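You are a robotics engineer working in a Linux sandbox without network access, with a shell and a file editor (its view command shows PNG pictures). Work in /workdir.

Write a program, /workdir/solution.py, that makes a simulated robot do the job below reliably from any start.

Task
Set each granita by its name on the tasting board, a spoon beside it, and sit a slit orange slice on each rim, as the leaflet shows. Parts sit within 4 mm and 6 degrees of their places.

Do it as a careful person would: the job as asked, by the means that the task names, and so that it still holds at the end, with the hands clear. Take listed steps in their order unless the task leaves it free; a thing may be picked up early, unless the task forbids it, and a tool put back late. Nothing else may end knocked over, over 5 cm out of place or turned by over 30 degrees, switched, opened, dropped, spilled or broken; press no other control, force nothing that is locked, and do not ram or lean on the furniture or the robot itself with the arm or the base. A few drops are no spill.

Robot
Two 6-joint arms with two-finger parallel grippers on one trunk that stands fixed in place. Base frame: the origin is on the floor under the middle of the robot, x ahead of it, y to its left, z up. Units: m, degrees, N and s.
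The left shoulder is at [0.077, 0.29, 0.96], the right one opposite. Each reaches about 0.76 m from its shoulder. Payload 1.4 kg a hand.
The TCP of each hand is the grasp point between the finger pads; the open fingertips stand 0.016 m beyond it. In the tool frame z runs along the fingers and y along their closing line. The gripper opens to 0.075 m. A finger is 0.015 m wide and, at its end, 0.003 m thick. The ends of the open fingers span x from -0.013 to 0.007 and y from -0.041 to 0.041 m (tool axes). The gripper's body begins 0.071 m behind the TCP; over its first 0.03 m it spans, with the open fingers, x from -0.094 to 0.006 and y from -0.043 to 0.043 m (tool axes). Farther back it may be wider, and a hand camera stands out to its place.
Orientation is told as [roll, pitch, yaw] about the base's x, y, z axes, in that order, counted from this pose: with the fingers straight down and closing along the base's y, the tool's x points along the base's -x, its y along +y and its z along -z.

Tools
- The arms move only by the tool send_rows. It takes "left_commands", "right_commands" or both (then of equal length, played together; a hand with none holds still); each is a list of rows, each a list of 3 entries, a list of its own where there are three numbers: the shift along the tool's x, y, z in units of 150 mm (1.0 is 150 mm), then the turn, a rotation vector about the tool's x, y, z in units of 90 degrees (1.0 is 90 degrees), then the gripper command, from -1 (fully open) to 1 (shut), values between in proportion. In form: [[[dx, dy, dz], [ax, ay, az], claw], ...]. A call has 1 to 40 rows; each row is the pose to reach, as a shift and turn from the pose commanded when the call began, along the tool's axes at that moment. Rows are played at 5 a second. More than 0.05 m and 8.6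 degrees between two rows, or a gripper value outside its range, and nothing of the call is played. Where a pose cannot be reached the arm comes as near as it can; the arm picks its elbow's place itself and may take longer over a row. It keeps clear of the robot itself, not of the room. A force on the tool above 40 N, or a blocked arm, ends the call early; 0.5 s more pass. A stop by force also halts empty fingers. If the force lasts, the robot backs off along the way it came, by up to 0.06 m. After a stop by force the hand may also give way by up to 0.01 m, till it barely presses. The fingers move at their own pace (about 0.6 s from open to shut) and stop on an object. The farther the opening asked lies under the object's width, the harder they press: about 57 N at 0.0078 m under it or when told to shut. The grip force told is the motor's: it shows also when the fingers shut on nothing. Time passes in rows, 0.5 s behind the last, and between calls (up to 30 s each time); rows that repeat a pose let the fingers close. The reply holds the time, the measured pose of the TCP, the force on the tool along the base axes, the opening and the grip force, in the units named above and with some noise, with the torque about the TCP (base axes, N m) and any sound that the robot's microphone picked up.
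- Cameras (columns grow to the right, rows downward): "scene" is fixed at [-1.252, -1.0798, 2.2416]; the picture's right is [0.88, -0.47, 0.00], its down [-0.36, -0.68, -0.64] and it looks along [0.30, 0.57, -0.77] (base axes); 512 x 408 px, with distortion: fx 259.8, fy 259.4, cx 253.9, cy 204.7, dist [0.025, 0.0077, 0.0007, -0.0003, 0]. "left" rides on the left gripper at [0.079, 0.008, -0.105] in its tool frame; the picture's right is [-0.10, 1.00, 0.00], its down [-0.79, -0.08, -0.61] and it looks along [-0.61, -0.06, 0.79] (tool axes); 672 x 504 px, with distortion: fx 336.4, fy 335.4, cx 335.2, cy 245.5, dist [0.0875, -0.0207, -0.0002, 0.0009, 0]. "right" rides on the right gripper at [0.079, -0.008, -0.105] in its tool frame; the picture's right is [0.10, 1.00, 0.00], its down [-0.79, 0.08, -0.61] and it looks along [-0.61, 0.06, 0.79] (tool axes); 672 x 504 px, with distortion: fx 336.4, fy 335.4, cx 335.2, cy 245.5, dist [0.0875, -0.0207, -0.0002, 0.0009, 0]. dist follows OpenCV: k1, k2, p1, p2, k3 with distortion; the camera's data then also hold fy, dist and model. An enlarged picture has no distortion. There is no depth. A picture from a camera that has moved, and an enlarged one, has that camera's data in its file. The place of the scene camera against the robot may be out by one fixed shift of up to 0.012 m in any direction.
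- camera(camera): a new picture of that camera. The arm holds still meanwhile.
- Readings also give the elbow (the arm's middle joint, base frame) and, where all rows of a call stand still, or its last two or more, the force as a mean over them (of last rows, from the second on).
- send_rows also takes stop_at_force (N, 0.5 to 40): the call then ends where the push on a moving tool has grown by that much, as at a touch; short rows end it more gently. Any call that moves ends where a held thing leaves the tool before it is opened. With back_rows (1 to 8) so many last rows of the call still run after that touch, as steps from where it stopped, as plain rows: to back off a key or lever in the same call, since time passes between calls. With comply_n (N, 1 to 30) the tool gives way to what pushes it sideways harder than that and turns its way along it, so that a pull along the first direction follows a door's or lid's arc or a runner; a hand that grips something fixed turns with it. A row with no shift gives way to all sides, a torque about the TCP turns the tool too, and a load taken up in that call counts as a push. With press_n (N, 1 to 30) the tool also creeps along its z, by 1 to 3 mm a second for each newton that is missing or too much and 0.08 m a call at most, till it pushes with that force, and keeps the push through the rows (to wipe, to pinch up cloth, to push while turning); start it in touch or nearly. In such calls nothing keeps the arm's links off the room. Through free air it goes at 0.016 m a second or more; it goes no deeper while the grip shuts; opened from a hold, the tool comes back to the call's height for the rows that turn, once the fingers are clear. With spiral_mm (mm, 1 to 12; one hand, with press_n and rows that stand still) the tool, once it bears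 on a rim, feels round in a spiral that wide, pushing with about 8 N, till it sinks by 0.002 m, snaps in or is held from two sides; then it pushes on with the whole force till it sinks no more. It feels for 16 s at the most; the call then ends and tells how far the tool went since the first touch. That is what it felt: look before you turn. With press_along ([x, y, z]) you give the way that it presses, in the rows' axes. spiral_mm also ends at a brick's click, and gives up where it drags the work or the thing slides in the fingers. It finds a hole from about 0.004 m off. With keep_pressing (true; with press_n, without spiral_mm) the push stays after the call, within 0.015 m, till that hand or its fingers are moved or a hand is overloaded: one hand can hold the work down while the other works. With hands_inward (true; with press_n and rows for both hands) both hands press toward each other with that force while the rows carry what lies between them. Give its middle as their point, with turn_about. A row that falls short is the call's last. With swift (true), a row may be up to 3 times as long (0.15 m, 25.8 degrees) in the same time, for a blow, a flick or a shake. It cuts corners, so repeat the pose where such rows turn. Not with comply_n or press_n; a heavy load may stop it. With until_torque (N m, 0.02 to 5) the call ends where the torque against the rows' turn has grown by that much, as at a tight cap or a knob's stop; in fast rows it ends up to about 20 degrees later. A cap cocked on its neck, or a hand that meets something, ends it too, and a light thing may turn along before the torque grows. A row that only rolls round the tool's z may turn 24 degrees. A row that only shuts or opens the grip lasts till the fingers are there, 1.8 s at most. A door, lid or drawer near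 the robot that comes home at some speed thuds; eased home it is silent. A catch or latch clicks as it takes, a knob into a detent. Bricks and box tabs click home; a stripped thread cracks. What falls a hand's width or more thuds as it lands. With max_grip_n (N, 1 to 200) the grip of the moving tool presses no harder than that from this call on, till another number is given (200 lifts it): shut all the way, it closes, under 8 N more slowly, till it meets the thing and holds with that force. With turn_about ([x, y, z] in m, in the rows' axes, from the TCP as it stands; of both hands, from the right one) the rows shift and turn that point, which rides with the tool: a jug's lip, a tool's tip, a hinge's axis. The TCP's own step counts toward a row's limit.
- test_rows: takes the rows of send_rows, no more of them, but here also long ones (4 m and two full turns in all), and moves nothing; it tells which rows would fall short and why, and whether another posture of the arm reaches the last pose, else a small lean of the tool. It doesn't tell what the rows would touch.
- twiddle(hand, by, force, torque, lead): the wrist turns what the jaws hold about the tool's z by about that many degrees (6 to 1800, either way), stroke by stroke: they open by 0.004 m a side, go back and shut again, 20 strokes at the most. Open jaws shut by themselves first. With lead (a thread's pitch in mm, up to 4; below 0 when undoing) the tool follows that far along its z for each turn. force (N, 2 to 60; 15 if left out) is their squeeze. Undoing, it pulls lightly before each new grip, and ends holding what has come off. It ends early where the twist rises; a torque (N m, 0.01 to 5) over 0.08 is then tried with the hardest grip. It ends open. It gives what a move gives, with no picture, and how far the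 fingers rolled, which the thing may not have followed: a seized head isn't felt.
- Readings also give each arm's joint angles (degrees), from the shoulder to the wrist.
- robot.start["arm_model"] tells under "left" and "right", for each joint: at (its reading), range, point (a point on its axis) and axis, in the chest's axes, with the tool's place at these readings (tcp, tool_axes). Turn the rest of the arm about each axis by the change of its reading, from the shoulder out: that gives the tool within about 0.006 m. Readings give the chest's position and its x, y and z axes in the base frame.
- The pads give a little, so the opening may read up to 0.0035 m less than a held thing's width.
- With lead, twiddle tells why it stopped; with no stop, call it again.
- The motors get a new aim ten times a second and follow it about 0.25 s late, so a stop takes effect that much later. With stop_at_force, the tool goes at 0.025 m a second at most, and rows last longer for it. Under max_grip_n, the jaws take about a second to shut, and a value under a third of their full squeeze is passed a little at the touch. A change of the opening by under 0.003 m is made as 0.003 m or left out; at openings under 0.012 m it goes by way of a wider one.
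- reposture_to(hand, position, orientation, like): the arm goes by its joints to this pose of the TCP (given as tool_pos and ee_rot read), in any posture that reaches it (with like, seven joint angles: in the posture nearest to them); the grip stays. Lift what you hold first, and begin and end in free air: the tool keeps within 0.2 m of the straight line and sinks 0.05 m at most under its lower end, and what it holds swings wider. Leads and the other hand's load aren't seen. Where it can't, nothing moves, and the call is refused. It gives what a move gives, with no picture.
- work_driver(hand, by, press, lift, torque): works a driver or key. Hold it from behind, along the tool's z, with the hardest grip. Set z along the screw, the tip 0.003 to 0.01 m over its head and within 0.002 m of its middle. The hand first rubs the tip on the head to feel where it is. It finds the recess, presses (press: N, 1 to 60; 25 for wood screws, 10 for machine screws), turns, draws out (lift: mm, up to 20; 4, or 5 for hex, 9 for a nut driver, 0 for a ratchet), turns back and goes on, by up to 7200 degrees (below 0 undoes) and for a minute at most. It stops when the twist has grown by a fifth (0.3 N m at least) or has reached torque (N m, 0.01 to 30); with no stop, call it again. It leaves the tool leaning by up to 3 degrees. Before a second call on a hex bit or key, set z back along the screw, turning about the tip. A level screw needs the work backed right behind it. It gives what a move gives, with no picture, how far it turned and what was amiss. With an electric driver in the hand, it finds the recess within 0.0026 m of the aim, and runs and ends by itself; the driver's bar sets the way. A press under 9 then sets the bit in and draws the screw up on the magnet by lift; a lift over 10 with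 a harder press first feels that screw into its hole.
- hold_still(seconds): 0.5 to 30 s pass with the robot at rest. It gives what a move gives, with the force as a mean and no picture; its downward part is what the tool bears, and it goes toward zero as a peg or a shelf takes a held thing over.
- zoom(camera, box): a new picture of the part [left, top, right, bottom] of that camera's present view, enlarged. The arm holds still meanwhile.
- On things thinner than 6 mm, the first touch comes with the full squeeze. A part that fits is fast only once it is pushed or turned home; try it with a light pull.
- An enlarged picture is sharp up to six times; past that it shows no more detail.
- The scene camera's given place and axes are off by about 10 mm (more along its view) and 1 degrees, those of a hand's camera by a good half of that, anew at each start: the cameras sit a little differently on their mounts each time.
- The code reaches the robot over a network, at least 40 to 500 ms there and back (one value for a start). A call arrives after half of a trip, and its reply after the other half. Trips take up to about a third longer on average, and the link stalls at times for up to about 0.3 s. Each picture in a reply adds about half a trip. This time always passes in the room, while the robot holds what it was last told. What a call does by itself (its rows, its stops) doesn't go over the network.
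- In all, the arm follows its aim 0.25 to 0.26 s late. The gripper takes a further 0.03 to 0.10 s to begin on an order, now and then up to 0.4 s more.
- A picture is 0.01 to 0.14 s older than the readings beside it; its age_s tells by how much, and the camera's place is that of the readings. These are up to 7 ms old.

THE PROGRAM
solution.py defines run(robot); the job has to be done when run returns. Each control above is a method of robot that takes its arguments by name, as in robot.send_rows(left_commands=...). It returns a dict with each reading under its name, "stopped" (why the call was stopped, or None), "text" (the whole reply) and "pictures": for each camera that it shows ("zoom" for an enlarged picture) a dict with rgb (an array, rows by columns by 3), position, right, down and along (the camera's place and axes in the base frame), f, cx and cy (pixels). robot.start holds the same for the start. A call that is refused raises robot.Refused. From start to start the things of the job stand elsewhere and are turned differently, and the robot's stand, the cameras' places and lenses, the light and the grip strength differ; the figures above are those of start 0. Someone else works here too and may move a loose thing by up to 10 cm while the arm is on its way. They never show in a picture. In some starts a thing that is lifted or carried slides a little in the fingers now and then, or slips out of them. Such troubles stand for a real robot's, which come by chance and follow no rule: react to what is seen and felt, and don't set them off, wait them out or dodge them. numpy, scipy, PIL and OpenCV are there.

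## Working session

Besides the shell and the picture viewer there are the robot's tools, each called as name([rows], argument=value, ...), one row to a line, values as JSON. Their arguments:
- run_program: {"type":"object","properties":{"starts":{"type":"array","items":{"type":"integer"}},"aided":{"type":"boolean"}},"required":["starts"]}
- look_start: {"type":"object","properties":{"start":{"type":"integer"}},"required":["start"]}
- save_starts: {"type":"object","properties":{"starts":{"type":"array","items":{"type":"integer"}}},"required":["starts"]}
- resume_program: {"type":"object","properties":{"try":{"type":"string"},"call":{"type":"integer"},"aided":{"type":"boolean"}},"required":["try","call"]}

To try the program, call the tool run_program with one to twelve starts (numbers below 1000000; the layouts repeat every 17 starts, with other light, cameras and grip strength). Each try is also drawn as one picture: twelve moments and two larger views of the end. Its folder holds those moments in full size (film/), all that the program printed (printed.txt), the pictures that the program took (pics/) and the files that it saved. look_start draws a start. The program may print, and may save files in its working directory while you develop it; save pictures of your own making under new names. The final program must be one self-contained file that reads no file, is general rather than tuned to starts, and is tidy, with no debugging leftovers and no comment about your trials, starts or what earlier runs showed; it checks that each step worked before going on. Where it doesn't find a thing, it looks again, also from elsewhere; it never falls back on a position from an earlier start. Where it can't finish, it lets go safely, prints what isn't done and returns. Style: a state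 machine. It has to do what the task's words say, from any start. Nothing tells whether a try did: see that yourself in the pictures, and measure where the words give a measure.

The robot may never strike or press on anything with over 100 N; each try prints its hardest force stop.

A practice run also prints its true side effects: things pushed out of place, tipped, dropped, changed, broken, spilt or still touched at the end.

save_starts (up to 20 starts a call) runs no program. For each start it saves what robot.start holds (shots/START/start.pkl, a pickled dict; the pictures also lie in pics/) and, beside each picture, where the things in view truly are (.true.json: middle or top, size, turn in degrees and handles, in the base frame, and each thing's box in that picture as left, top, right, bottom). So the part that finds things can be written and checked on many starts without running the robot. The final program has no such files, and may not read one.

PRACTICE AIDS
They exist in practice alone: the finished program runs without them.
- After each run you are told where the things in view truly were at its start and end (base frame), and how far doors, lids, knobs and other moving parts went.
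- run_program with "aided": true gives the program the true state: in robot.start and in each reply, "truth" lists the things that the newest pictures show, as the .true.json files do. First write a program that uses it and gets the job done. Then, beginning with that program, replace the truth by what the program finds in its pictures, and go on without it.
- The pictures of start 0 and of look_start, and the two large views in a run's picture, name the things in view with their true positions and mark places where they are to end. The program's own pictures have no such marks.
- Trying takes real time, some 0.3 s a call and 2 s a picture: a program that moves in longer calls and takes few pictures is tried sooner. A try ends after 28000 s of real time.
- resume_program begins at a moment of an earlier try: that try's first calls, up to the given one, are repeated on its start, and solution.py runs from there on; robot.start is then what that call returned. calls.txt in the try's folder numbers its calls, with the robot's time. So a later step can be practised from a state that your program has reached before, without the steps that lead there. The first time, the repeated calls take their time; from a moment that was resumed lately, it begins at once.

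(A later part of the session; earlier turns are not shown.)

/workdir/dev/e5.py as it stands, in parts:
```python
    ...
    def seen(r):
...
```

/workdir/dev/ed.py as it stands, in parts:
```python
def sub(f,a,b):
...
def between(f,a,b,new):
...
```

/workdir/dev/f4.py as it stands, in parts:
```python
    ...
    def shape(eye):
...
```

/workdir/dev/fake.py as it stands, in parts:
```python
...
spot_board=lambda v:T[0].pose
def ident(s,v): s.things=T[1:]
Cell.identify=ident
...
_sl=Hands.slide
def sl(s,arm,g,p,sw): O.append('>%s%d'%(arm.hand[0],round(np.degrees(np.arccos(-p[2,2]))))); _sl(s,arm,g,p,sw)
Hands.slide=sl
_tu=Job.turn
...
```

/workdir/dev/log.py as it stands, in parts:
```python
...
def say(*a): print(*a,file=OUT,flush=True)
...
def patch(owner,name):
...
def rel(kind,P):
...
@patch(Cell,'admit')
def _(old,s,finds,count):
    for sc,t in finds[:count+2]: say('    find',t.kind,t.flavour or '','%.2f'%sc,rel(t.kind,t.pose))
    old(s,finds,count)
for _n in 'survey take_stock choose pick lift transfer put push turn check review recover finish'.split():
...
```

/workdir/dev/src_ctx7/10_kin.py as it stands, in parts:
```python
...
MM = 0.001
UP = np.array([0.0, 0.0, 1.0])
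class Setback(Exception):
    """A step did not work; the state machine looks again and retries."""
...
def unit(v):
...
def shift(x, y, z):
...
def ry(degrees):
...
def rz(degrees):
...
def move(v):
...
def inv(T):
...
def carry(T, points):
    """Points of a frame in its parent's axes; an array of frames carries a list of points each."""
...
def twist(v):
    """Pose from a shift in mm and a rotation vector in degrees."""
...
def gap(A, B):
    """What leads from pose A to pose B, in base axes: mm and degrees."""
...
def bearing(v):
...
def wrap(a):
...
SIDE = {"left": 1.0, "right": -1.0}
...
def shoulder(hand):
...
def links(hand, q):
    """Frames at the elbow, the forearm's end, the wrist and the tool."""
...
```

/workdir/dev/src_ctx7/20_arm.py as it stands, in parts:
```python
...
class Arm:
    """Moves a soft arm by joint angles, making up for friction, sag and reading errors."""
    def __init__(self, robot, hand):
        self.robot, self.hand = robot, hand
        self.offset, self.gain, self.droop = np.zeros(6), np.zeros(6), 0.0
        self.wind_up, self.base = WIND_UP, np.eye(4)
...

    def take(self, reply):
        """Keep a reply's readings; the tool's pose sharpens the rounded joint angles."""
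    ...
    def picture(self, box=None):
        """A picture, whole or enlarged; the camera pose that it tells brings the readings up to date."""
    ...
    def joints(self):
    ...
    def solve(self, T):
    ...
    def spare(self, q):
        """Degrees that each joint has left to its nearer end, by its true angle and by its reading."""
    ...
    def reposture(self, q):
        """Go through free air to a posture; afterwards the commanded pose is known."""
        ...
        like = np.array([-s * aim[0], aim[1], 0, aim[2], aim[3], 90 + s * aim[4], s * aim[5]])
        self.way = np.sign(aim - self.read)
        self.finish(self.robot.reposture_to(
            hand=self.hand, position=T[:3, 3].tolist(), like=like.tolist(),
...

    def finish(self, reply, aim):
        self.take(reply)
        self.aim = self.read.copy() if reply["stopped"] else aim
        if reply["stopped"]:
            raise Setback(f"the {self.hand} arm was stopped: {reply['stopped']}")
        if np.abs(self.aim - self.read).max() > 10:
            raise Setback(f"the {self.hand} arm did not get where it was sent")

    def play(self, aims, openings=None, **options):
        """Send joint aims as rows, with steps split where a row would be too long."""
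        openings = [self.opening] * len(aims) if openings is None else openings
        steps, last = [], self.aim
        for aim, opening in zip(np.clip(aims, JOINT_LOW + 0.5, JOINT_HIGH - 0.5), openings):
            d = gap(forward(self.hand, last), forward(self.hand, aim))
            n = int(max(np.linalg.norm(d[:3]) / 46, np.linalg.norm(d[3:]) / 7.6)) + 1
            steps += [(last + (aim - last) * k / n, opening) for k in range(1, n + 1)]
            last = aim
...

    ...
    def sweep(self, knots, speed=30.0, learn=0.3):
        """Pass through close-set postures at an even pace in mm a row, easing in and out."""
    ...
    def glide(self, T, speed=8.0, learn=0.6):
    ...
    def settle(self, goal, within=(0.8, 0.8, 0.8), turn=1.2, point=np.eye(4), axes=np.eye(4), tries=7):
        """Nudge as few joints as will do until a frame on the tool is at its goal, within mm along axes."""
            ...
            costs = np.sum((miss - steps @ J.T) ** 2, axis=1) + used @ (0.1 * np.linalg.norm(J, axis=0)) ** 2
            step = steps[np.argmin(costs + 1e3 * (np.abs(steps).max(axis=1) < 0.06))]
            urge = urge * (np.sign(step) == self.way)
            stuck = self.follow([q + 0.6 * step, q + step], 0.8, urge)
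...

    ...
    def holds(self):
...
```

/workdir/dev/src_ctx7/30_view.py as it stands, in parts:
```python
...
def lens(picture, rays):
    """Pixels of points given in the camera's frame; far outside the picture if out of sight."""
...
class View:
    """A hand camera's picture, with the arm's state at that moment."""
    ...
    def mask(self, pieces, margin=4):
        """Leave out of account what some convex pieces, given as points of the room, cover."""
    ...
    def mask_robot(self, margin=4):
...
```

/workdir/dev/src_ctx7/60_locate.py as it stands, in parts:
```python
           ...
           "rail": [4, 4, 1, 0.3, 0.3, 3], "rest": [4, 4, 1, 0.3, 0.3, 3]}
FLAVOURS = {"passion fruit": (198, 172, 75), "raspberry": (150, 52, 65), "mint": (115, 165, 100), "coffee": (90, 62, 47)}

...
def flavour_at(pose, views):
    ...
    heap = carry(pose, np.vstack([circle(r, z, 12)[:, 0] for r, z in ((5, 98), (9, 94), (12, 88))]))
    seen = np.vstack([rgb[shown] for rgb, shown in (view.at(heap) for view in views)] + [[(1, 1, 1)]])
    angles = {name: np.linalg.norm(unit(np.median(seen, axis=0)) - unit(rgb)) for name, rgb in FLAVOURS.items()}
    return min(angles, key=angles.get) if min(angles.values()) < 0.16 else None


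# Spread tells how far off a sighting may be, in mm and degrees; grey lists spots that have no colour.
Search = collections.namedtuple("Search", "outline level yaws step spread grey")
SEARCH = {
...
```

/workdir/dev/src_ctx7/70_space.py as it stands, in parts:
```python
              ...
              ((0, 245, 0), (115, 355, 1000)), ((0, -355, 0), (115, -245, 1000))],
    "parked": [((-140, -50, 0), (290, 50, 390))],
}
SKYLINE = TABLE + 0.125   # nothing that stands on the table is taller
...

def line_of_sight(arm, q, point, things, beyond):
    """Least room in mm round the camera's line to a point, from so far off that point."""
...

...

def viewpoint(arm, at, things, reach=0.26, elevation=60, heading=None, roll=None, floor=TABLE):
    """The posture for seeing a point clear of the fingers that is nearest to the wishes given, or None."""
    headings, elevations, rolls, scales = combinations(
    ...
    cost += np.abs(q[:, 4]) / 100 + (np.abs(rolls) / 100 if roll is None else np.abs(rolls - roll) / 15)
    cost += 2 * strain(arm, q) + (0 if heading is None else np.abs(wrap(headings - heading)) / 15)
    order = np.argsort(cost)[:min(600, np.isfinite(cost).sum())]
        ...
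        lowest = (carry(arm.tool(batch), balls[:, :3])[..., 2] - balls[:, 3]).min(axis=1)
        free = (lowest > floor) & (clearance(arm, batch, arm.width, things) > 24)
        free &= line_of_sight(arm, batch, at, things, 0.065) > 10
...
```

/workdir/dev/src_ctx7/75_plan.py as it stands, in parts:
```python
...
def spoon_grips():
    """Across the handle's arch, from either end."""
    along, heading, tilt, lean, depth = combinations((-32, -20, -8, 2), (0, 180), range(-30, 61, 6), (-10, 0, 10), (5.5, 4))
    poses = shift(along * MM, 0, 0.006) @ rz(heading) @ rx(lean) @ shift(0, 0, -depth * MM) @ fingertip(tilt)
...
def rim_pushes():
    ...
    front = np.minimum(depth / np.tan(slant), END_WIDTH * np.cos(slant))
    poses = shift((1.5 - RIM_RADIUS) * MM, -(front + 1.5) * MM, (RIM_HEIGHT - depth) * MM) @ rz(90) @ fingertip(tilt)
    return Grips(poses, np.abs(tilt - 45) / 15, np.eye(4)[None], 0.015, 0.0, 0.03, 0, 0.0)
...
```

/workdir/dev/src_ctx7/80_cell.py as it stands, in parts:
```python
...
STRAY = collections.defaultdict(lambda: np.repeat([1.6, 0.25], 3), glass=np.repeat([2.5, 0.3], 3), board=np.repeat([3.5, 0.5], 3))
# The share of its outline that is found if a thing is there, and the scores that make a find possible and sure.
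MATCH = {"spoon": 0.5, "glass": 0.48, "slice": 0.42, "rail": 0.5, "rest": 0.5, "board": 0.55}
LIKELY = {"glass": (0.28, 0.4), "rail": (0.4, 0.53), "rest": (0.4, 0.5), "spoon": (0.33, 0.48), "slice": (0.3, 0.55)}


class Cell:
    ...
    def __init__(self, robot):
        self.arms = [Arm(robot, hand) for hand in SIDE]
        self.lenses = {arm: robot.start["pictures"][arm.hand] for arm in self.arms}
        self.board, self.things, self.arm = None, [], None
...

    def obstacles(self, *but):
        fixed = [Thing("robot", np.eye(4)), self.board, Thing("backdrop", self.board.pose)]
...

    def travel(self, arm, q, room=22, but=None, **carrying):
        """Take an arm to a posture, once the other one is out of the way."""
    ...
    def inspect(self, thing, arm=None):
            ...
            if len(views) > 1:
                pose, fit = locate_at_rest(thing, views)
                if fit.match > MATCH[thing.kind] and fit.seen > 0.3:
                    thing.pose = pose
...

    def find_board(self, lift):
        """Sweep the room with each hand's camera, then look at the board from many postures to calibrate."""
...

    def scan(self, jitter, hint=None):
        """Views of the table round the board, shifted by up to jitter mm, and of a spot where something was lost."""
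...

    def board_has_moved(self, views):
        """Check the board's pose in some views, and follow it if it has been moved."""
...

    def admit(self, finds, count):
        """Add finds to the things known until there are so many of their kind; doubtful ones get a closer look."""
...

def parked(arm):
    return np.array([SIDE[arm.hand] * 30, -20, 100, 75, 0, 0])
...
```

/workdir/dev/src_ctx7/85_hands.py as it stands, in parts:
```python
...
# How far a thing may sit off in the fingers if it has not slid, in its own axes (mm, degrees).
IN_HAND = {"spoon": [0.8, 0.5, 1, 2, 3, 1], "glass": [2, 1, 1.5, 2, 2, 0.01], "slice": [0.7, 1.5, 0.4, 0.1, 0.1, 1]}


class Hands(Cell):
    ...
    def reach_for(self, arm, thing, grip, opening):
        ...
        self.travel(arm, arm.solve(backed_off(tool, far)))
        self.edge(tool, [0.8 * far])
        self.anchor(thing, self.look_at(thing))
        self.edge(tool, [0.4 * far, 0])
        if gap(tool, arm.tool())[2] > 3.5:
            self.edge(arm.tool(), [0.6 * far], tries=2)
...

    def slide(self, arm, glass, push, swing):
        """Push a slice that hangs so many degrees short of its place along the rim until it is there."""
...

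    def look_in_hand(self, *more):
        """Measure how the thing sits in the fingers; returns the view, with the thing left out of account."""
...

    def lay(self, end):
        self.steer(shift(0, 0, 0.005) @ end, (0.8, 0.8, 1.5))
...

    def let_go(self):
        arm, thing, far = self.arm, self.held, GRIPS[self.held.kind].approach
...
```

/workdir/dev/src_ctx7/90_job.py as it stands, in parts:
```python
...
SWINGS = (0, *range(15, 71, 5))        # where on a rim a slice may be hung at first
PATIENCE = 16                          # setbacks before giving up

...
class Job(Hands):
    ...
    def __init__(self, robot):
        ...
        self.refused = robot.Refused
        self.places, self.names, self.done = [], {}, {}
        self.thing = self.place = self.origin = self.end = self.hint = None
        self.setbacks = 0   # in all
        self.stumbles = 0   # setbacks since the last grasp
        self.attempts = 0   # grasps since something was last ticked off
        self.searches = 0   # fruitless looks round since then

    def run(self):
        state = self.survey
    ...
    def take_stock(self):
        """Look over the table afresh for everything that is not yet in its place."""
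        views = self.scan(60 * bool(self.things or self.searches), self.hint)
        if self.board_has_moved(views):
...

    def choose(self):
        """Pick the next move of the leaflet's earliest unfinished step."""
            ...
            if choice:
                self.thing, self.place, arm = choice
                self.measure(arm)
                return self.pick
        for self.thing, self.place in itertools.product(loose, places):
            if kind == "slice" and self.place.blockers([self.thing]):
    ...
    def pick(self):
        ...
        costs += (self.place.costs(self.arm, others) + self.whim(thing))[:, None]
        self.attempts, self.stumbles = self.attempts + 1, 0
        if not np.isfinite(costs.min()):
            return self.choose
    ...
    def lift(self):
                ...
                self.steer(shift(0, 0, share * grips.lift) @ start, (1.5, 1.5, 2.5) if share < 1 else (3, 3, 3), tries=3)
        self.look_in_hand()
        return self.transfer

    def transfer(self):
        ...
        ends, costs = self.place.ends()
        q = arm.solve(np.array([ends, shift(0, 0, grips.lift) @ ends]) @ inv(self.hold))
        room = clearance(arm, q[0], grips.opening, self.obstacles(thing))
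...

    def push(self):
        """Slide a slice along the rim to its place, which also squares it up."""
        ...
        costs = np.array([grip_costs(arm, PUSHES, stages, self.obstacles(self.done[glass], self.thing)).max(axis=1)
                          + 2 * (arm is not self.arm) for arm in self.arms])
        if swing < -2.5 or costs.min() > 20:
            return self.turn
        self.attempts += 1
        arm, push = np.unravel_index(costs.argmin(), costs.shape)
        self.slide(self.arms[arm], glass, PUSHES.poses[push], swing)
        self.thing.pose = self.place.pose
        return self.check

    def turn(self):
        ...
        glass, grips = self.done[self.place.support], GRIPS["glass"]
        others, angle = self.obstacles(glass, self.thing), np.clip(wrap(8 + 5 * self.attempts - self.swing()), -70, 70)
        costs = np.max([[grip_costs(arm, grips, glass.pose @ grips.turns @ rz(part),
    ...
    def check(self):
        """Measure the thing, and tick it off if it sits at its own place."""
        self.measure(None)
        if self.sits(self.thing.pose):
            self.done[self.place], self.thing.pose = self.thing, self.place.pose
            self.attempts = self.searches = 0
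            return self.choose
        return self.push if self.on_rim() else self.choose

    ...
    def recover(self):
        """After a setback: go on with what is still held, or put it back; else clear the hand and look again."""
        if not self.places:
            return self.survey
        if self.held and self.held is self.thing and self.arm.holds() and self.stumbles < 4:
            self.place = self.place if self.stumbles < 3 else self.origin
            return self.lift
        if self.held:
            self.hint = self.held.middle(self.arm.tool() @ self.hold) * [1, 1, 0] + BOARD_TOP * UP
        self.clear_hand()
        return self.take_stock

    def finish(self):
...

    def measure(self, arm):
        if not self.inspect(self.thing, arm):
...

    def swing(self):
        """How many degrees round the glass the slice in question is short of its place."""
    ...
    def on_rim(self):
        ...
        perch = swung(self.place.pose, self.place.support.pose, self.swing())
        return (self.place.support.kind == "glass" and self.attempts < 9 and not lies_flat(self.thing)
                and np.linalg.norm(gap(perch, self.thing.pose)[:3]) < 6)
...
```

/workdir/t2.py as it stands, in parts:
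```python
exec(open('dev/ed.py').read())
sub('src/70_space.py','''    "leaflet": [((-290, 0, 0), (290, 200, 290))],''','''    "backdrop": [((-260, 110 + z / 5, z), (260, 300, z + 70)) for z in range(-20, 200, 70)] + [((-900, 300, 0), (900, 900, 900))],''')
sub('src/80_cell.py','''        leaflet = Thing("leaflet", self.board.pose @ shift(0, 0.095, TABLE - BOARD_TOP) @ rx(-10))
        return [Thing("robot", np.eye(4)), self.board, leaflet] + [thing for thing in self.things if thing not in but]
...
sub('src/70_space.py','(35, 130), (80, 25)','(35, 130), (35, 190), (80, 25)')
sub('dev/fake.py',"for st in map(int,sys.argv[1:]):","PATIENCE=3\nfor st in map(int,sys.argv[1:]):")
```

View /workdir/m.png

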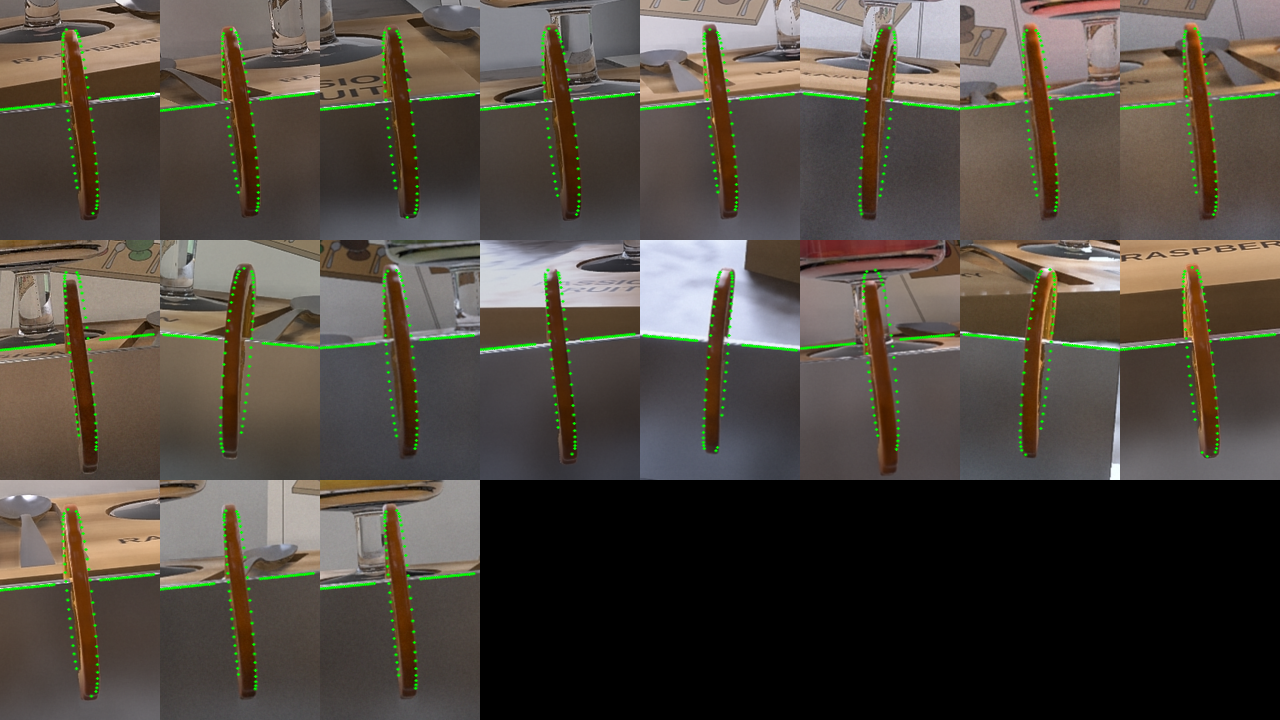

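```bash
cd /workdir && cat > /tmp/e1.py <<'E'
exec(open('dev/ed.py').read())
f='src/20_arm.py'
sub(f,'''        self.robot, self.hand = robot, hand
''','''        self.robot, self.hand, self.partner = robot, hand, None
        self.shaken = False          # whether a stop has left the commanded pose uncertain
''')
sub(f,'''        self.way = np.sign(aim - self.read)
        self.finish(''','''        self.way, self.shaken = np.sign(aim - self.read), False
        self.finish(''')
between(f,'''    def finish(self, reply, aim):''','''    def play(''','''    def finish(self, reply, aim):
        """Note the end of a move. After a stop, both arms hold where they are."""
        self.take(reply)
        self.aim = aim
        if reply["stopped"]:
            for arm in (self, self.partner):
                arm.take(reply)
                arm.aim, arm.shaken = arm.read.copy(), True
            raise Setback(f"the {self.hand} arm was {reply['stopped']}")
        if self.astray():
            raise Setback(f"the {self.hand} arm did not get where it was sent")

    def astray(self):
        return np.abs(self.aim - self.read).max() > 10

''')
sub(f,'''            step = steps[np.argmin(costs + 1e3 * (np.abs(steps).max(axis=1) < 0.06))]
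''','''            barred = (self.spare(q + steps) < np.minimum(1.5, self.spare(q) - 0.05)).any(axis=1)
            step = steps[np.argmin(costs + 1e3 * (barred | (np.abs(steps).max(axis=1) < 0.06)))]
''')

f='src/60_locate.py'
sub(f,'''FLAVOURS = {"passion fruit": (198, 172, 75), "raspberry": (150, 52, 65), "mint": (115, 165, 100), "coffee": (90, 62, 47)}''',
'''FLAVOURS = {"passion fruit": (175, 153, 74), "raspberry": (135, 46, 60), "mint": (95, 135, 87), "coffee": (76, 54, 41)}''')
between(f,'''    seen = np.vstack([rgb[shown] for rgb, shown in (view.at(heap)''','''# Spread tells''','''    seen = np.vstack([rgb[shown] for rgb, shown in (view.at(heap) for view in views)] + [[(1, 1, 1)]])
    ratios = np.log((np.median(seen, axis=0) + 2) / np.add(list(FLAVOURS.values()), 2))
    unlike = np.linalg.norm(np.c_[np.diff(ratios), ratios.mean(axis=1)] / [0.07, 0.11, 0.3], axis=1)
    return list(FLAVOURS)[unlike.argmin()] if unlike.min() < 6 else None


''')

f='src/70_space.py'
sub(f,'''    "parked": [((-140, -50, 0), (290, 50, 390))],
''','''    "hand": [((-30, -15, -15), (7, 15, 15)), ((-75, -35, -62), (7, 35, -15)), ((-100, -56, -104), (12, 56, -60)),
             ((-94, -50, -216), (6, 50, -104)), ((0, -26, -148), (102, 26, -96))],
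    "forearm": [((-295, -50, -110), (50, 50, 50))],
    "upper arm": [((-55, -50, -290), (55, 50, 50))],
''')
sub(f,'''def line_of_sight(''','''def limbs(arm):
    """An arm as things that are in the other's way."""
    elbow, end, _, tool = links(arm.hand, arm.joints())
    return [Thing("upper arm", elbow), Thing("forearm", end), Thing("hand", tool)]


def line_of_sight(''')
sub(f,'''heading=None, roll=None, floor=TABLE):
    """The posture for seeing a point clear of the fingers that is nearest to the wishes given, or None."""''',
'''heading=None, roll=None, floor=TABLE, room=24):
    """The posture for seeing a point clear of the fingers that is nearest to the wishes given, or None.

    Several headings may be given, if they serve equally well.
    """''')
sub(f,'''np.abs(wrap(headings - heading)) / 15)''','''np.abs(wrap(headings[:, None] - heading)).min(axis=1) / 15)''')
sub(f,'''arm.width, things) > 24)''','''arm.width, things) > room)''')

f='src/75_plan.py'
sub(f,'(-32, -20, -8, 2)','(-32, -20, -8)')
sub(f,'''-(front + 1.5) * MM''','''-(front + 4.5) * MM''')

f='src/80_cell.py'
between(f,'''STRAY = ''','''# The share of''','''STRAY = collections.defaultdict(lambda: np.repeat([2.5, 0.3], 3), spoon=np.repeat([1.6, 0.25], 3),
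                                board=np.repeat([3.5, 0.5], 3), slice=[0.1, 0.1, 1.6, 0.25, 0.25, 0.25])
''')
sub(f,'''"slice": (0.3, 0.55)}
''','''"slice": (0.3, 0.55)}
COUNT = {"glass": 4, "rail": 1, "rest": 1, "spoon": 4, "slice": 4}
''')
sub(f,'''        self.lenses = {''','''        self.arms[0].partner, self.arms[1].partner = self.arms[::-1]
        self.lenses = {''')
sub(f,'''    def obstacles(self, *but):''','''    def lacks(self, kind):
        return len(self.every(kind)) < COUNT[kind]

    def perch(self, pose):
        """The rail or glass on which a slice in some pose hangs, or None."""
        return next((thing for thing in self.every("glass") + self.every("rail")
                     if pose[2, 1] > 0.7 and distance(pose[:3, 3], [thing], 0) < 8), None)

    def obstacles(self, *but):''')
between(f,'''    def travel(''','''    def find_board(''','''    def go(self, arm, q, room=22, but=None, **carrying):
        arm.sweep(route(arm, q, self.obstacles(but) + limbs(arm.partner), room, **carrying), 26 if carrying else 36)
        arm.trim = np.eye(4)

    def park(self, arm):
        if np.abs(arm.joints() - parked(arm)).max() > 5:
            self.go(arm, parked(arm))
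        if arm.shaken:
            arm.reposture(parked(arm))

    def travel(self, arm, *goal, **carrying):
        """Make an arm the working one and take it to a posture, once the other one is out of the way."""
        self.park(arm.partner)
        self.arm = arm
        self.go(arm, *goal, **carrying)

    def look(self, points=None, arm=None):
        """A view from where a hand is, enlarged on some points if they are given."""
        arm, box = arm or self.arm, None
        if points is not None:
            whole, rays = self.lenses[arm], carry(inv(arm.tool() @ arm.mount), points)
            size = np.array(whole["rgb"].shape[1::-1])
            uv = np.clip(lens(whole, rays), 0, size)
            half = size / 2 * max(1 / 6, whole["f"] * MM / rays[:, 2].mean() / 5.5, *(np.ptp(uv, axis=0) + 50) / size)
            if half[0] < 0.36 * size[0]:
                centre = np.clip((uv.min(axis=0) + uv.max(axis=0)) / 2, half, size - half)
                box = np.r_[centre - half, centre + half].astype(int).tolist()
        view = View(arm, arm.picture(box)).mask_robot()
        return view.mask([carry(self.arm.tool(), piece) for piece in hand_pieces(self.arm.width) if arm is not self.arm])

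    def look_at(self, thing, *more, arm=None):
        """An enlarged view of a thing, without what stands in front of it."""
        view = self.look(np.vstack([carry(one.pose, hull(one.kind)) for one in (thing, *more)]), arm)
        eye, middle = view.camera()[:3, 3], thing.middle()
        return view.mask([carry(other.pose, hull(other.kind)) for other in self.every("glass") + self.every("slice")
                          if np.linalg.norm(other.middle() - eye) < np.linalg.norm(middle - eye)
                          and distance(middle, [other], 0) > 15 and other not in more])

    def face(self, arm, point, *wishes, **limits):
        """Bring an arm's camera to bear on a point; False if it cannot."""
        q = viewpoint(arm, point, self.obstacles(), *wishes, **limits)
        if q is not None:
            self.travel(arm, q)
        return q is not None

    def post_watch(self, point, axis, elevation):
        """Have the idle arm look at a point along a level axis, well clear of the working one; False if it cannot."""
        headings = bearing(axis) + np.array([0, 180]) + self.chance.uniform(-10, 10)
        q = viewpoint(self.arm.partner, point, self.obstacles() + limbs(self.arm), 0.36, elevation, headings, room=50)
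        if q is not None:
            self.go(self.arm.partner, q, 35)
        return q is not None

    def anchor(self, thing, view):
        """Trim a view and its arm's pose by where the view shows a thing, if it shows enough of it."""
        if thing is self.board:
            view.mask([carry(glass.pose, hull("glass")) for glass in self.every("glass")])
        pose, fit = locate(EDGES[thing.kind], thing.pose, [view], STRAY[thing.kind])
        if fit.seen > (0.1 if thing is self.board else 0.22):
            if fit.match < MATCH[thing.kind] - 0.15:
                raise Setback(f"the {thing.kind} is not where it was seen")
            view.trim = view.arm.trim = thing.pose @ inv(pose) @ view.trim

    def close_ups(self, arm, things, reach, sides):
        """Enlarged views of some things from those sides (elevation, heading) that the arm gets to.

        The views are trimmed by the glass or board that the first thing is on.
        """
        middle, perch = things[0].middle(), things[0].kind == "slice" and self.perch(things[0].pose)
        on_glass = perch in self.every("glass")
        for side in sides:
            if self.face(arm, middle, reach, *side):
                if not on_glass and (np.abs(carry(inv(self.board.pose), middle)) < BOARD_CORNERS[2] * MM + UP).all():
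                    self.anchor(self.board, self.look())
                view = self.look_at(*things)
                if on_glass:
                    self.anchor(perch, view)
                yield view

    def inspect(self, thing, arm=None):
        """Measure a thing's pose from close by and two sides; False if it is not there."""
        arm, views = arm or self.nearer_arm(thing.middle()), []
        ahead = bearing(thing.middle() - shoulder(arm.hand))
        angles = [(58, ahead + 22), (32, ahead - 22)] if thing.kind == "glass" else [(65, ahead + 30), (45, ahead - 30)]
        if thing.kind == "slice" and not lies_flat(thing):
            angles = [(high, ahead + wrap(2 * (bearing(thing.pose[:3, axis]) - ahead)) / 2) for high, axis in ((65, 0), (35, 2))]
        angles.append((self.chance.uniform(40, 70), ahead + self.chance.uniform(-45, 45)))
        for view in self.close_ups(arm, [thing], 0.23, angles):
            views.append(view)
            if len(views) > 1:
                pose, fit = locate_at_rest(thing, views)
                if fit.match > MATCH[thing.kind] and fit.seen > 0.3:
                    if thing.kind == "slice" and self.perch(pose) in self.every("rail"):
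                        pose[2, 3] += np.clip(TABLE + on_rail(0)[2, 3] - pose[2, 3], -0.004, 0.004)
                    thing.pose, thing.flavour = pose, thing.flavour and (flavour_at(pose, views) or thing.flavour)
                    return True
        return False

''')
between(f,'''    def scan(''','''    def board_has_moved''','''    def scan(self, jitter):
        """Views of the table round the board, shifted by up to jitter mm."""
        views = []
        for arm in sorted(self.arms, key=lambda arm: arm is not self.arm):
            for x, y in ((100, -20), (-150, -170), (0, -190), (200, -200), (380, -170), (460, -30), (380, 160)):
                dx, dy, de = self.chance.uniform(-jitter, jitter, 3)
                spot = carry(self.board.pose, [(dx - SIDE[arm.hand] * x) * MM, (y + dy) * MM, 0])
                if self.face(arm, spot, 0.32, 68 + de / 5, floor=SKYLINE + 0.015):
                    views.append(self.look())
        return views

    def look_round(self, spot):
        """Views of one spot from three sides."""
        arm = self.nearer_arm(spot)
        ahead = bearing(spot - shoulder(arm.hand)) + self.chance.uniform(-10, 10)
        return [self.look() for turn, elevation in ((35, 58), (0, 75), (-35, 58))
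                if self.face(arm, spot, 0.27, elevation, ahead + turn, floor=SKYLINE + 0.015)]

''')
between(f,'''    def admit(''','''def parked''','''    def admit(self, finds):
        """Add finds to the things known while any of their kind is lacking; doubtful ones get a closer look."""
        doubts = 0
        for score, thing in finds:
            possible, sure = LIKELY[thing.kind]
            known = self.every(thing.kind)
            if not self.lacks(thing.kind) or score < possible or doubts > 3:
                break
            if any(same(thing, other) for other in known) or thing.kind == "glass" and not thing.flavour:
                continue
            doubts += score < sure
            self.things.append(thing)
            if score < sure and (not self.inspect(thing) or any(same(thing, other) for other in known)):
                self.things.remove(thing)

    def identify(self, views):
        """Find whatever of the job's things is not known, in some views and in more of the spoon rest."""
        centre = carry(self.board.pose, [0, -0.2, 0])
        for kind, radius in (("glass", 0.75), ("rail", 0.45), ("rest", 0.45), ("spoon", 0.6)):
            if self.lacks(kind):
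                if kind == "spoon":
                    views = views + [view for rest in self.every("rest") for view in self.look_round(rest.middle())]
                self.admit(discover(kind, views, self.obstacles(), centre, radius))
        for support in self.every("rail") + self.every("glass"):
            if self.lacks("slice"):
                self.admit(slices_on(support, views))
        if self.lacks("slice"):
            self.admit(discover_slices(views, self.obstacles()))


''')

f='src/85_hands.py'
sub(f,''', "slice": [0.7, 1.5, 0.4, 0.1, 0.1, 1]}
''',''', "slice": [3.5, 3.5, 0.5, 0.5, 1, 4]}
LEANS = np.outer([0, 1.5, 3, 4.5, 6, 8], [1, -1]).ravel()[1:]    # degrees by which a held thing may be pitched to gain reach
''')
sub(f,'''        self.edge(tool, [0.8 * far])
        self.anchor(thing, self.look_at(thing))
''','''        self.edge(tool, [0.8 * far])
        mark = self.perch(thing.pose) if thing.kind == "slice" and self.perch(thing.pose) in self.every("glass") else thing
        self.anchor(mark, self.look_at(mark))
''')
between(f,'''    def slide(''','''    def look_in_hand''','''    def watch(self, slice_, support, spread):
        """Measure a slice against its support with the idle arm's camera."""
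        view = self.look_at(support, slice_, arm=self.arm.partner)
        self.anchor(support, view)
        pose, fit = locate(slice_edges, slice_.pose, [view], spread)
        if fit.match < MATCH["slice"] - 0.08:
            raise Setback("a slice is not seen at the fingers")
        slice_.pose = pose

    def slide(self, arm, slice_, glass, push, swing):
        """Push a slice that hangs so many degrees short of its place along the rim, till the other arm sees it there."""
        tool, start, behind = glass.pose @ push, max(swing, 0) + RUN_UP, 5.0
        self.reach_for(arm, glass, rz(start) @ push, PUSHES.opening)
        self.orbit(tool, glass.pose, start, 11)
        slice_.pose = glass.pose @ rz(min(swing, 7)) @ ON_RIM
        try:
            watched = self.post_watch(slice_.middle(), glass.pose[:3, 0], 50)
            for _ in range(7 if watched else 2):
                arm.settle(glass.pose @ shift(0, -behind * MM, 0) @ push, (1.5, 0.7, 1.5), axes=glass.pose, tries=4)
                if not watched:
                    behind = 0.0
                    continue
                self.watch(slice_, glass, [0.7, 0.4, 3, 3, 5, 3])
                short = -carry(inv(glass.pose), slice_.middle())[1] / MM
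                if short < 1.1:
                    break
                behind -= np.clip(0.7 * short, 1, 3.5)
        finally:
            arm.glide(move(0.004 * (UP - glass.pose[:3, 1])) @ arm.tool())
            arm.glide(move(0.025 * UP - 0.006 * glass.pose[:3, 1]) @ arm.tool())

    def leaned(self, poses, point=np.eye(4)):
        """Poses of a frame on the held thing, pitched about the fingers' closing line by each of the leans."""
        axis = (self.hold @ point)[1, :3]
        return poses[..., None, :, :] @ np.array([twist([0, 0, 0, *(lean * axis)]) for lean in LEANS])

    def steer(self, pose, within=None, point=np.eye(4), **options):
        """Move the held thing until a frame on it is at a pose, within so many mm, or in one go if none are given."""
        arm, poses = self.arm, self.leaned(pose, point)
        tools = poses @ inv(self.hold @ point)
        best = np.argmin(2 * np.maximum(0, [3, 3, 7, 3, 3, 3] - arm.spare(arm.solve(tools))).sum(axis=1) + np.abs(LEANS))
        arm.glide(tools[best], learn=0.6 if within else 0)
        if within:
            arm.settle(poses[best], within, point=self.hold @ point, **options)
        self.held.pose = arm.tool() @ self.hold

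''')
between(f,'''    def lay(''','''    def let_go''','''    def sight(self, end, support, height):
        """Hold the thing so high over its end, as the hand's camera sees it and its support."""
        for _ in range(3):
            self.steer(shift(0, 0, height) @ end, (1.5, 1.5, 2))
            if support.kind in EDGES:
                self.anchor(support, self.look_in_hand(support))
            else:
                self.look_in_hand()
            if np.abs(gap(self.arm.tool() @ self.hold, shift(0, 0, height) @ end)[:3]).max() < 5:
                break

    def lay(self, end, support):
        self.sight(end, support, 0.014)
        self.steer(shift(0, 0, 0.005) @ end, (0.8, 0.8, 1.5))
        self.steer(shift(0, 0, 0.0005) @ end)

    def seat(self, end, support):
        """The recess is barely wider than the foot, so its near edge is dipped in and drawn to the wall first."""
        toe, dip = shift(-FOOT_RADIUS * MM, 0, 0), ry(-6)
        self.sight(end, support, 0.017)
        self.steer(end @ toe @ shift(0.003, 0, 0.008) @ dip, (1.2, 0.5, 1.5), toe, axes=end)
        self.steer(end @ toe @ shift(0.003, 0, 0.001) @ dip, (1.5, 0.6, 1.0), toe, axes=end, tries=5)
        self.steer(end @ toe @ shift(-0.002, 0, 0.001) @ dip, (1.6, 1.0, 1.2), toe, axes=end, tries=3)
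        self.arm.weight /= 3
        self.steer(end @ toe @ shift(-0.002, 0, 0), point=toe)

    def hang(self, end, support):
        """Lower the slit over a rim or blade in stages. The hand sees the slice edge on, so the other arm watches."""
        arm, slice_, support = self.arm, self.held, self.perch(end) or support
        slice_.pose = arm.tool() @ self.hold
        watched = support.kind in EDGES
        if watched:
            self.anchor(support, self.look_at(support))
            watched = self.post_watch(end[:3, 3] + 0.01 * UP, end[:3, 2], 28)

        def miss(goal, spread):
            slice_.pose = arm.tool() @ self.hold
            if watched:
                self.watch(slice_, support, spread)
                self.hold = inv(arm.tool()) @ slice_.pose
            return gap(np.eye(4), inv(goal) @ slice_.pose)

        for _ in range(4):
            miss(end, IN_HAND["slice"])
            for height, within, tries in ((23, (0.7, 1.5, 1.2), 7), (13, (1.5, 2, 2), 2), (4, (1.5, 1.5, 1.5), 3)):
                goal = shift(0, 0, height * MM) @ end
                self.steer(goal, within, axes=end, tries=tries)
                aside, above = miss(goal, [1.5, 2.5, 0.2, 0.2, 0.2, 0.3])[:2]
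                if abs(aside) > 2.8 or above > 4.5:
                    self.steer(shift(0, 0, (28 - height - above) * MM) @ slice_.pose, (3, 3, 3), tries=3)
                    break
            else:
                return self.steer(shift(0, 0, 0.0005 + 0.5 * max(above, 0) * MM) @ end)
        raise Setback("a slice does not go onto the rim")

''')

f='src/90_job.py'
sub(f,'''PATIENCE = 16 ''','''PATIENCE = 24 ''')
sub(f,'''        self.places, self.names, self.done = [], {}, {}
''','''        self.places, self.names, self.done = [], {}, {}
        self.confirmed = set()                            # (glass, step) once a glass was seen to stand still in a step
        self.overshoot = collections.defaultdict(float)   # by how much spoons have slid on in each slot
''')
sub(f,'''        self.searches = 0   # fruitless looks round since then
''','''        self.searches = 0   # fruitless looks round since then
        self.nudges = 0     # pushes and turns since the last grasp
''')
between(f,'''        views = self.scan(60''','''    def choose''','''        former = [thing for thing in self.things if thing not in self.done.values()]
        views = self.look_round(self.hint) if self.hint is not None else []
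        views += self.scan(60 * bool(self.things or self.searches))
        if self.board_has_moved(views):
            self.done.clear()
        self.things, self.hint = list(self.done.values()), None
        self.identify(views)
        for thing in former:
            self.admit([(LIKELY[thing.kind][0], thing)])
        if self.lacks("glass"):
            self.identify(self.scan(60))
        return self.choose

''')
sub(f,'''                self.thing, self.place, arm = choice
                self.measure(arm)
''','''                self.thing, self.place, arm = choice
                self.confirm_neighbours(arm)
                self.measure(self.thing, arm)
''')
sub(f,'''        self.attempts, self.stumbles = self.attempts + 1, 0
''','''        self.attempts, self.stumbles, self.nudges = self.attempts + 1, 0, 0
''')
sub(f,'''        self.look_in_hand()
        return self.transfer''','''        if thing.kind != "slice" or not arm.holds():
            self.look_in_hand()
        return self.transfer''')
between(f,'''        q = arm.solve(np.array([ends,''','''    def push(''','''        q = arm.solve(self.leaned(np.array([ends, shift(0, 0, grips.lift) @ ends])) @ inv(self.hold)).reshape(2, -1, 6)
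        room = clearance(arm, q[0], grips.opening, self.obstacles(thing))
        costs = np.add.outer(costs, 2 * np.abs(LEANS)).ravel() + strain(arm, q).max(axis=0) + 3 * np.exp(-room / 2)
        if costs.min() > 50:
            raise Setback(f"a {thing.kind} cannot be set down the way it is held")
        self.end = ends[costs.argmin() // len(LEANS)]
        self.travel(arm, q[1, costs.argmin()], 14, thing, load=carry(self.hold, hull(thing.kind)), level=thing.kind == "glass")
        return self.put

    def put(self):
        """Sight the thing against its place, lower it home and let go."""
        lower = {"spoon": self.lay, "glass": self.seat, "slice": self.hang}[self.thing.kind]
        lower(self.end @ shift(-self.overshoot[self.place], 0, 0), self.place.support)
        self.thing.pose = self.end
        self.let_go()
        return self.check

''')
sub(f,'''        self.attempts += 1
        arm, push = np.unravel_index(costs.argmin(), costs.shape)
        self.slide(self.arms[arm], glass, PUSHES.poses[push], swing)
        self.thing.pose = self.place.pose
''','''        self.nudges += 1
        arm, push = np.unravel_index(costs.argmin(), costs.shape)
        self.slide(self.arms[arm], self.thing, self.done[glass], PUSHES.poses[push], swing)
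        self.thing.pose = self.place.pose
''')
sub(f,'''                          + 2 * (arm is not self.arm) for arm in self.arms])
        if swing''','''                          + 2 * (arm is not self.arm) for arm in self.arms])
        costs += self.chance.uniform(0, self.nudges / 2, costs.shape)
        if swing''')
sub(f,'''wrap(8 + 5 * self.attempts - self.swing())''','''wrap(14 + 2 * self.nudges - self.swing())''')
sub(f,'''        self.attempts += 1
        if not np.isfinite(costs.min()):
            return self.choose
        arm, grip, turn''','''        self.nudges, self.attempts = self.nudges + 1, self.attempts + 1
        if not np.isfinite(costs.min()):
            return self.choose
        arm, grip, turn''')
sub(f,'''        self.measure(None)
        if self.sits(self.thing.pose):
            self.done[self.place], self.thing.pose = self.thing, self.place.pose
            self.attempts = self.searches = 0
            return self.choose
''','''        self.measure(self.thing)
        if self.sits(self.thing.pose):
            self.done[self.place], self.thing.pose = self.thing, self.place.pose
            self.attempts = self.searches = self.nudges = 0
            return self.choose
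        if self.thing.kind == "spoon" and self.place in self.places:
            beyond = carry(inv(self.place.pose), self.thing.middle())[0]
            self.overshoot[self.place] = np.clip(self.overshoot[self.place] + 0.6 * beyond, -0.003, 0.003)
''')
sub(f,'''                pose, fit = locate_at_rest(thing, views)
                if fit.match < MATCH[thing.kind] or''','''                for view in views * (thing is slice_):
                    self.anchor(glass, view)
                pose, fit = locate_at_rest(thing, views)
                if fit.match < MATCH[thing.kind] or''')
sub(f,'''        if not self.places:
            return self.survey
        if self.held and''','''        if not self.places:
            return self.survey
        for arm in filter(Arm.astray, self.arms):
            arm.reposture(arm.joints())
        if self.held and''')
sub(f,'''        self.clear_hand()
        return self.take_stock
''','''        self.clear_hand()
        return self.choose if self.hint is None and self.stumbles < 2 and self.things else self.take_stock
''')
between(f,'''    def measure(self, arm):''','''    def swing(''','''    def measure(self, thing, arm=None):
        if not self.inspect(thing, arm):
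            self.hint = thing.middle()
            raise Setback(f"a {thing.kind} is not where it was expected")

    def confirm_neighbours(self, arm):
        """Make sure that the loose glasses near the coming move still stand where they were seen."""
        way = np.linspace(self.thing.middle(), self.place.middle(), 8)
        for glass in self.every("glass"):
            if (glass is not self.thing and glass not in self.done.values() and (glass, self.thing.kind) not in self.confirmed
                    and np.linalg.norm(way - glass.middle(), axis=1).min() < 0.25):
                self.measure(glass, arm if np.linalg.norm(glass.middle() - shoulder(arm.hand)) < 0.75 else None)
                self.confirmed.add((glass, self.thing.kind))

    def sits(self, pose):
        """Whether the thing in question is at its own place in this pose; the more tries, the less margin is kept."""
        allowed = (0.62 if self.thing.kind == "slice" else 0.72) + 0.04 * (self.attempts + self.nudges)
        return (self.place in self.places and self.place.flavour == self.thing.flavour
                and misfit(pose, self.place).max() < min(0.95, allowed))

''')
sub(f,'''self.attempts < 9 and''','''self.nudges < 7 and''')

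f='dev/log.py'
sub(f,'''def _(old,s,finds,count):
    for sc,t in finds[:count+2]: say('    find',t.kind,t.flavour or '','%.2f'%sc,rel(t.kind,t.pose))
    old(s,finds,count)''','''def _(old,s,finds):
    for sc,t in finds[:finds and s.lacks(finds[0][1].kind) and COUNT[finds[0][1].kind]+2 or 0]: say('    find',t.kind,t.flavour or '','%.2f'%sc,rel(t.kind,t.pose))
    old(s,finds)
@patch(Cell,'post_watch')
def _(old,s,point,axis,el):
    r=old(s,point,axis,el); a=s.arm.partner; d=(a.tool()@a.mount)[:3,3]-point; say('   WATCH',r,a.hand,'off%.0f el%.0f d%.2f'%(np.degrees(np.arccos(abs(unit(d)@axis))),np.degrees(np.arcsin(unit(d)[2])),np.linalg.norm(d))); return r''')
f='dev/fake.py'
sub(f,'''def sl(s,arm,g,p,sw): O.append('>%s%d'%(arm.hand[0],round(np.degrees(np.arccos(-p[2,2]))))); _sl(s,arm,g,p,sw)
''','''def sl(s,arm,t,g,p,sw): O.append('>%s%d'%(arm.hand[0],round(np.degrees(np.arccos(-p[2,2]))))); _sl(s,arm,t,g,p,sw)
_pw=Cell.post_watch
def pw(s,point,axis,el):
    r=_pw(s,point,axis,el); a=s.arm.partner; d=(a.tool()@a.mount)[:3,3]-point; O.append('[%.0f,%.0f,%.2f]'%(abs(wrap(2*(bearing(d)-bearing(axis))))/2,np.degrees(np.arcsin(unit(d)[2])),np.linalg.norm(d)) if r else '[NONE]'); return r
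Cell.post_watch=pw
''')
sub(f,"def ident(s,v): s.things=T[1:]","def ident(s,v): s.things=T[1:]; [s.look_round(r.middle()) for r in s.every('rest')]")
E
python3 /tmp/e1.py && (timeout 560 python3 dev/fake.py 0 1 2 3 4 5 6 7 8 > /tmp/f1.txt 2>&1 & timeout 560 python3 dev/fake.py 9 10 11 12 13 14 15 16 > /tmp/f2.txt 2>&1; wait); cat /tmp/f1.txt /tmp/f2.txt | grep -v "board is set"
```

```text
Not done: the passion fruit glass, the passion fruit slice, the raspberry glass, the raspberry slice, the mint glass, the mint slice, the coffee slice
0 sp1r/35 sp2r/35 sp0l/41 sp3r/35 gl1l/49 gl3r/34 calls 351 rows 3708 pics 192 55s
Not done: the passion fruit slice, the raspberry glass, the raspberry slice, the mint glass, the mint slice, the coffee slice
1 noview sp0l/41 sp1r/0 sp2r/0 sp3r/12 slow8 gl0r/34 gl3l/59 noview noview noview noview calls 340 rows 3696 pics 181 67s
Not done: the passion fruit glass, the passion fruit slice, the raspberry glass, the raspberry slice, the mint glass, the mint slice, the coffee slice
2 sp1r/41 sp0r/53 sp2r/35 sp3r/23 gl3r/34 calls 313 rows 3343 pics 177 43s
Not done: the passion fruit glass, the passion fruit slice, the raspberry glass, the raspberry slice, the mint glass, the mint slice, the coffee slice
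3 sp1r/47 sp2r/41 sp3r/41 spbr/17 sp0l/48 gl3r/44 calls 351 rows 3656 pics 186 51s
Not done: the passion fruit glass, the passion fruit slice, the raspberry glass, the raspberry slice, the mint glass, the mint slice, the coffee slice
4 sp2r/35 sp1r/35 sp0l/41 sp3r/35 gl3r/34 calls 310 rows 3318 pics 177 48s
Not done: the passion fruit glass, the passion fruit slice, the raspberry glass, the raspberry slice, the mint glass, the mint slice, the coffee slice
5 sp0r/35 sp1r/35 sp2r/35 sp3r/35 gl3r/34 gl1l/59 calls 336 rows 3539 pics 186 47s
Not done: the passion fruit glass, the passion fruit slice, the raspberry glass, the raspberry slice, the mint glass, the mint slice, the coffee slice
6 sp3r/35 sp0l/35 sp1r/35 sp2r/35 gl3r/34 gl1l/49 calls 339 rows 3525 pics 186 57s
Not done: the passion fruit glass, the passion fruit slice, the raspberry glass, the raspberry slice, the mint glass, the mint slice, the coffee slice
7 sp0l/35 sp1r/41 sp2r/35 sp3r/35 gl3r/34 gl1l/60 noview calls 348 rows 3656 pics 187 45s
Not done: the passion fruit glass, the passion fruit slice, the raspberry glass, the raspberry slice, the mint glass, the mint slice, the coffee slice
8 sp2r/35 sp1r/41 sp0l/41 sp3r/35 gl3r/34 gl1l/54 calls 336 rows 3514 pics 186 47s
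Not done: the passion fruit glass, the passion fruit slice, the raspberry glass, the raspberry slice, the mint glass, the mint slice, the coffee slice
9 sp1r/35 sp2r/35 sp3r/35 spbr/36 sp0l/37 gl3r/34 calls 340 rows 3539 pics 186 55s
Not done: the passion fruit glass, the passion fruit slice, the raspberry glass, the raspberry slice, the mint glass, the mint slice, the coffee slice
10 sp3r/41 sp0l/36 sp1l/53 sp2r/47 gl3r/49 calls 323 rows 3451 pics 179 38s
Not done: the passion fruit slice, the raspberry glass, the raspberry slice, the mint glass, the mint slice, the coffee slice
11 sp1r/48 sp2r/47 sp3r/41 spbr/30 sp0l/42 gl0l/44 gl3r/49 noview calls 368 rows 3904 pics 196 37s
Not done: the passion fruit glass, the passion fruit slice, the raspberry glass, the raspberry slice, the mint glass, the mint slice, the coffee slice
12 sp0l/35 sp2r/35 sp3r/35 spbr/36 sp1r/35 gl3r/34 calls 340 rows 3509 pics 186 62s
Not done: the passion fruit glass, the passion fruit slice, the raspberry glass, the raspberry slice, the mint glass, the mint slice, the coffee slice
13 sp2r/35 sp0l/41 sp1r/41 sp3r/35 gl3r/34 calls 303 rows 3251 pics 175 50s
Not done: the passion fruit glass, the passion fruit slice, the raspberry glass, the raspberry slice, the mint glass, the mint slice, the coffee slice
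14 sp0r/41 sp1r/35 sp2r/35 sp3r/35 gl3r/34 gl1l/54 calls 334 rows 3467 pics 184 50s
Not done: the passion fruit glass, the passion fruit slice, the raspberry glass, the raspberry slice, the mint glass, the mint slice, the coffee slice
15 sp0l/41 sp2r/47 sp1l/47 sp3r/35 gl3r/44 gl1l/54 calls 348 rows 3754 pics 186 43s
Not done: the passion fruit glass, the passion fruit slice, the raspberry glass, the raspberry slice, the mint glass, the mint slice, the coffee slice
16 sp0l/47 sp1r/41 sp2r/35 sp3r/35 gl3r/35 calls 313 rows 3370 pics 179 44s
```

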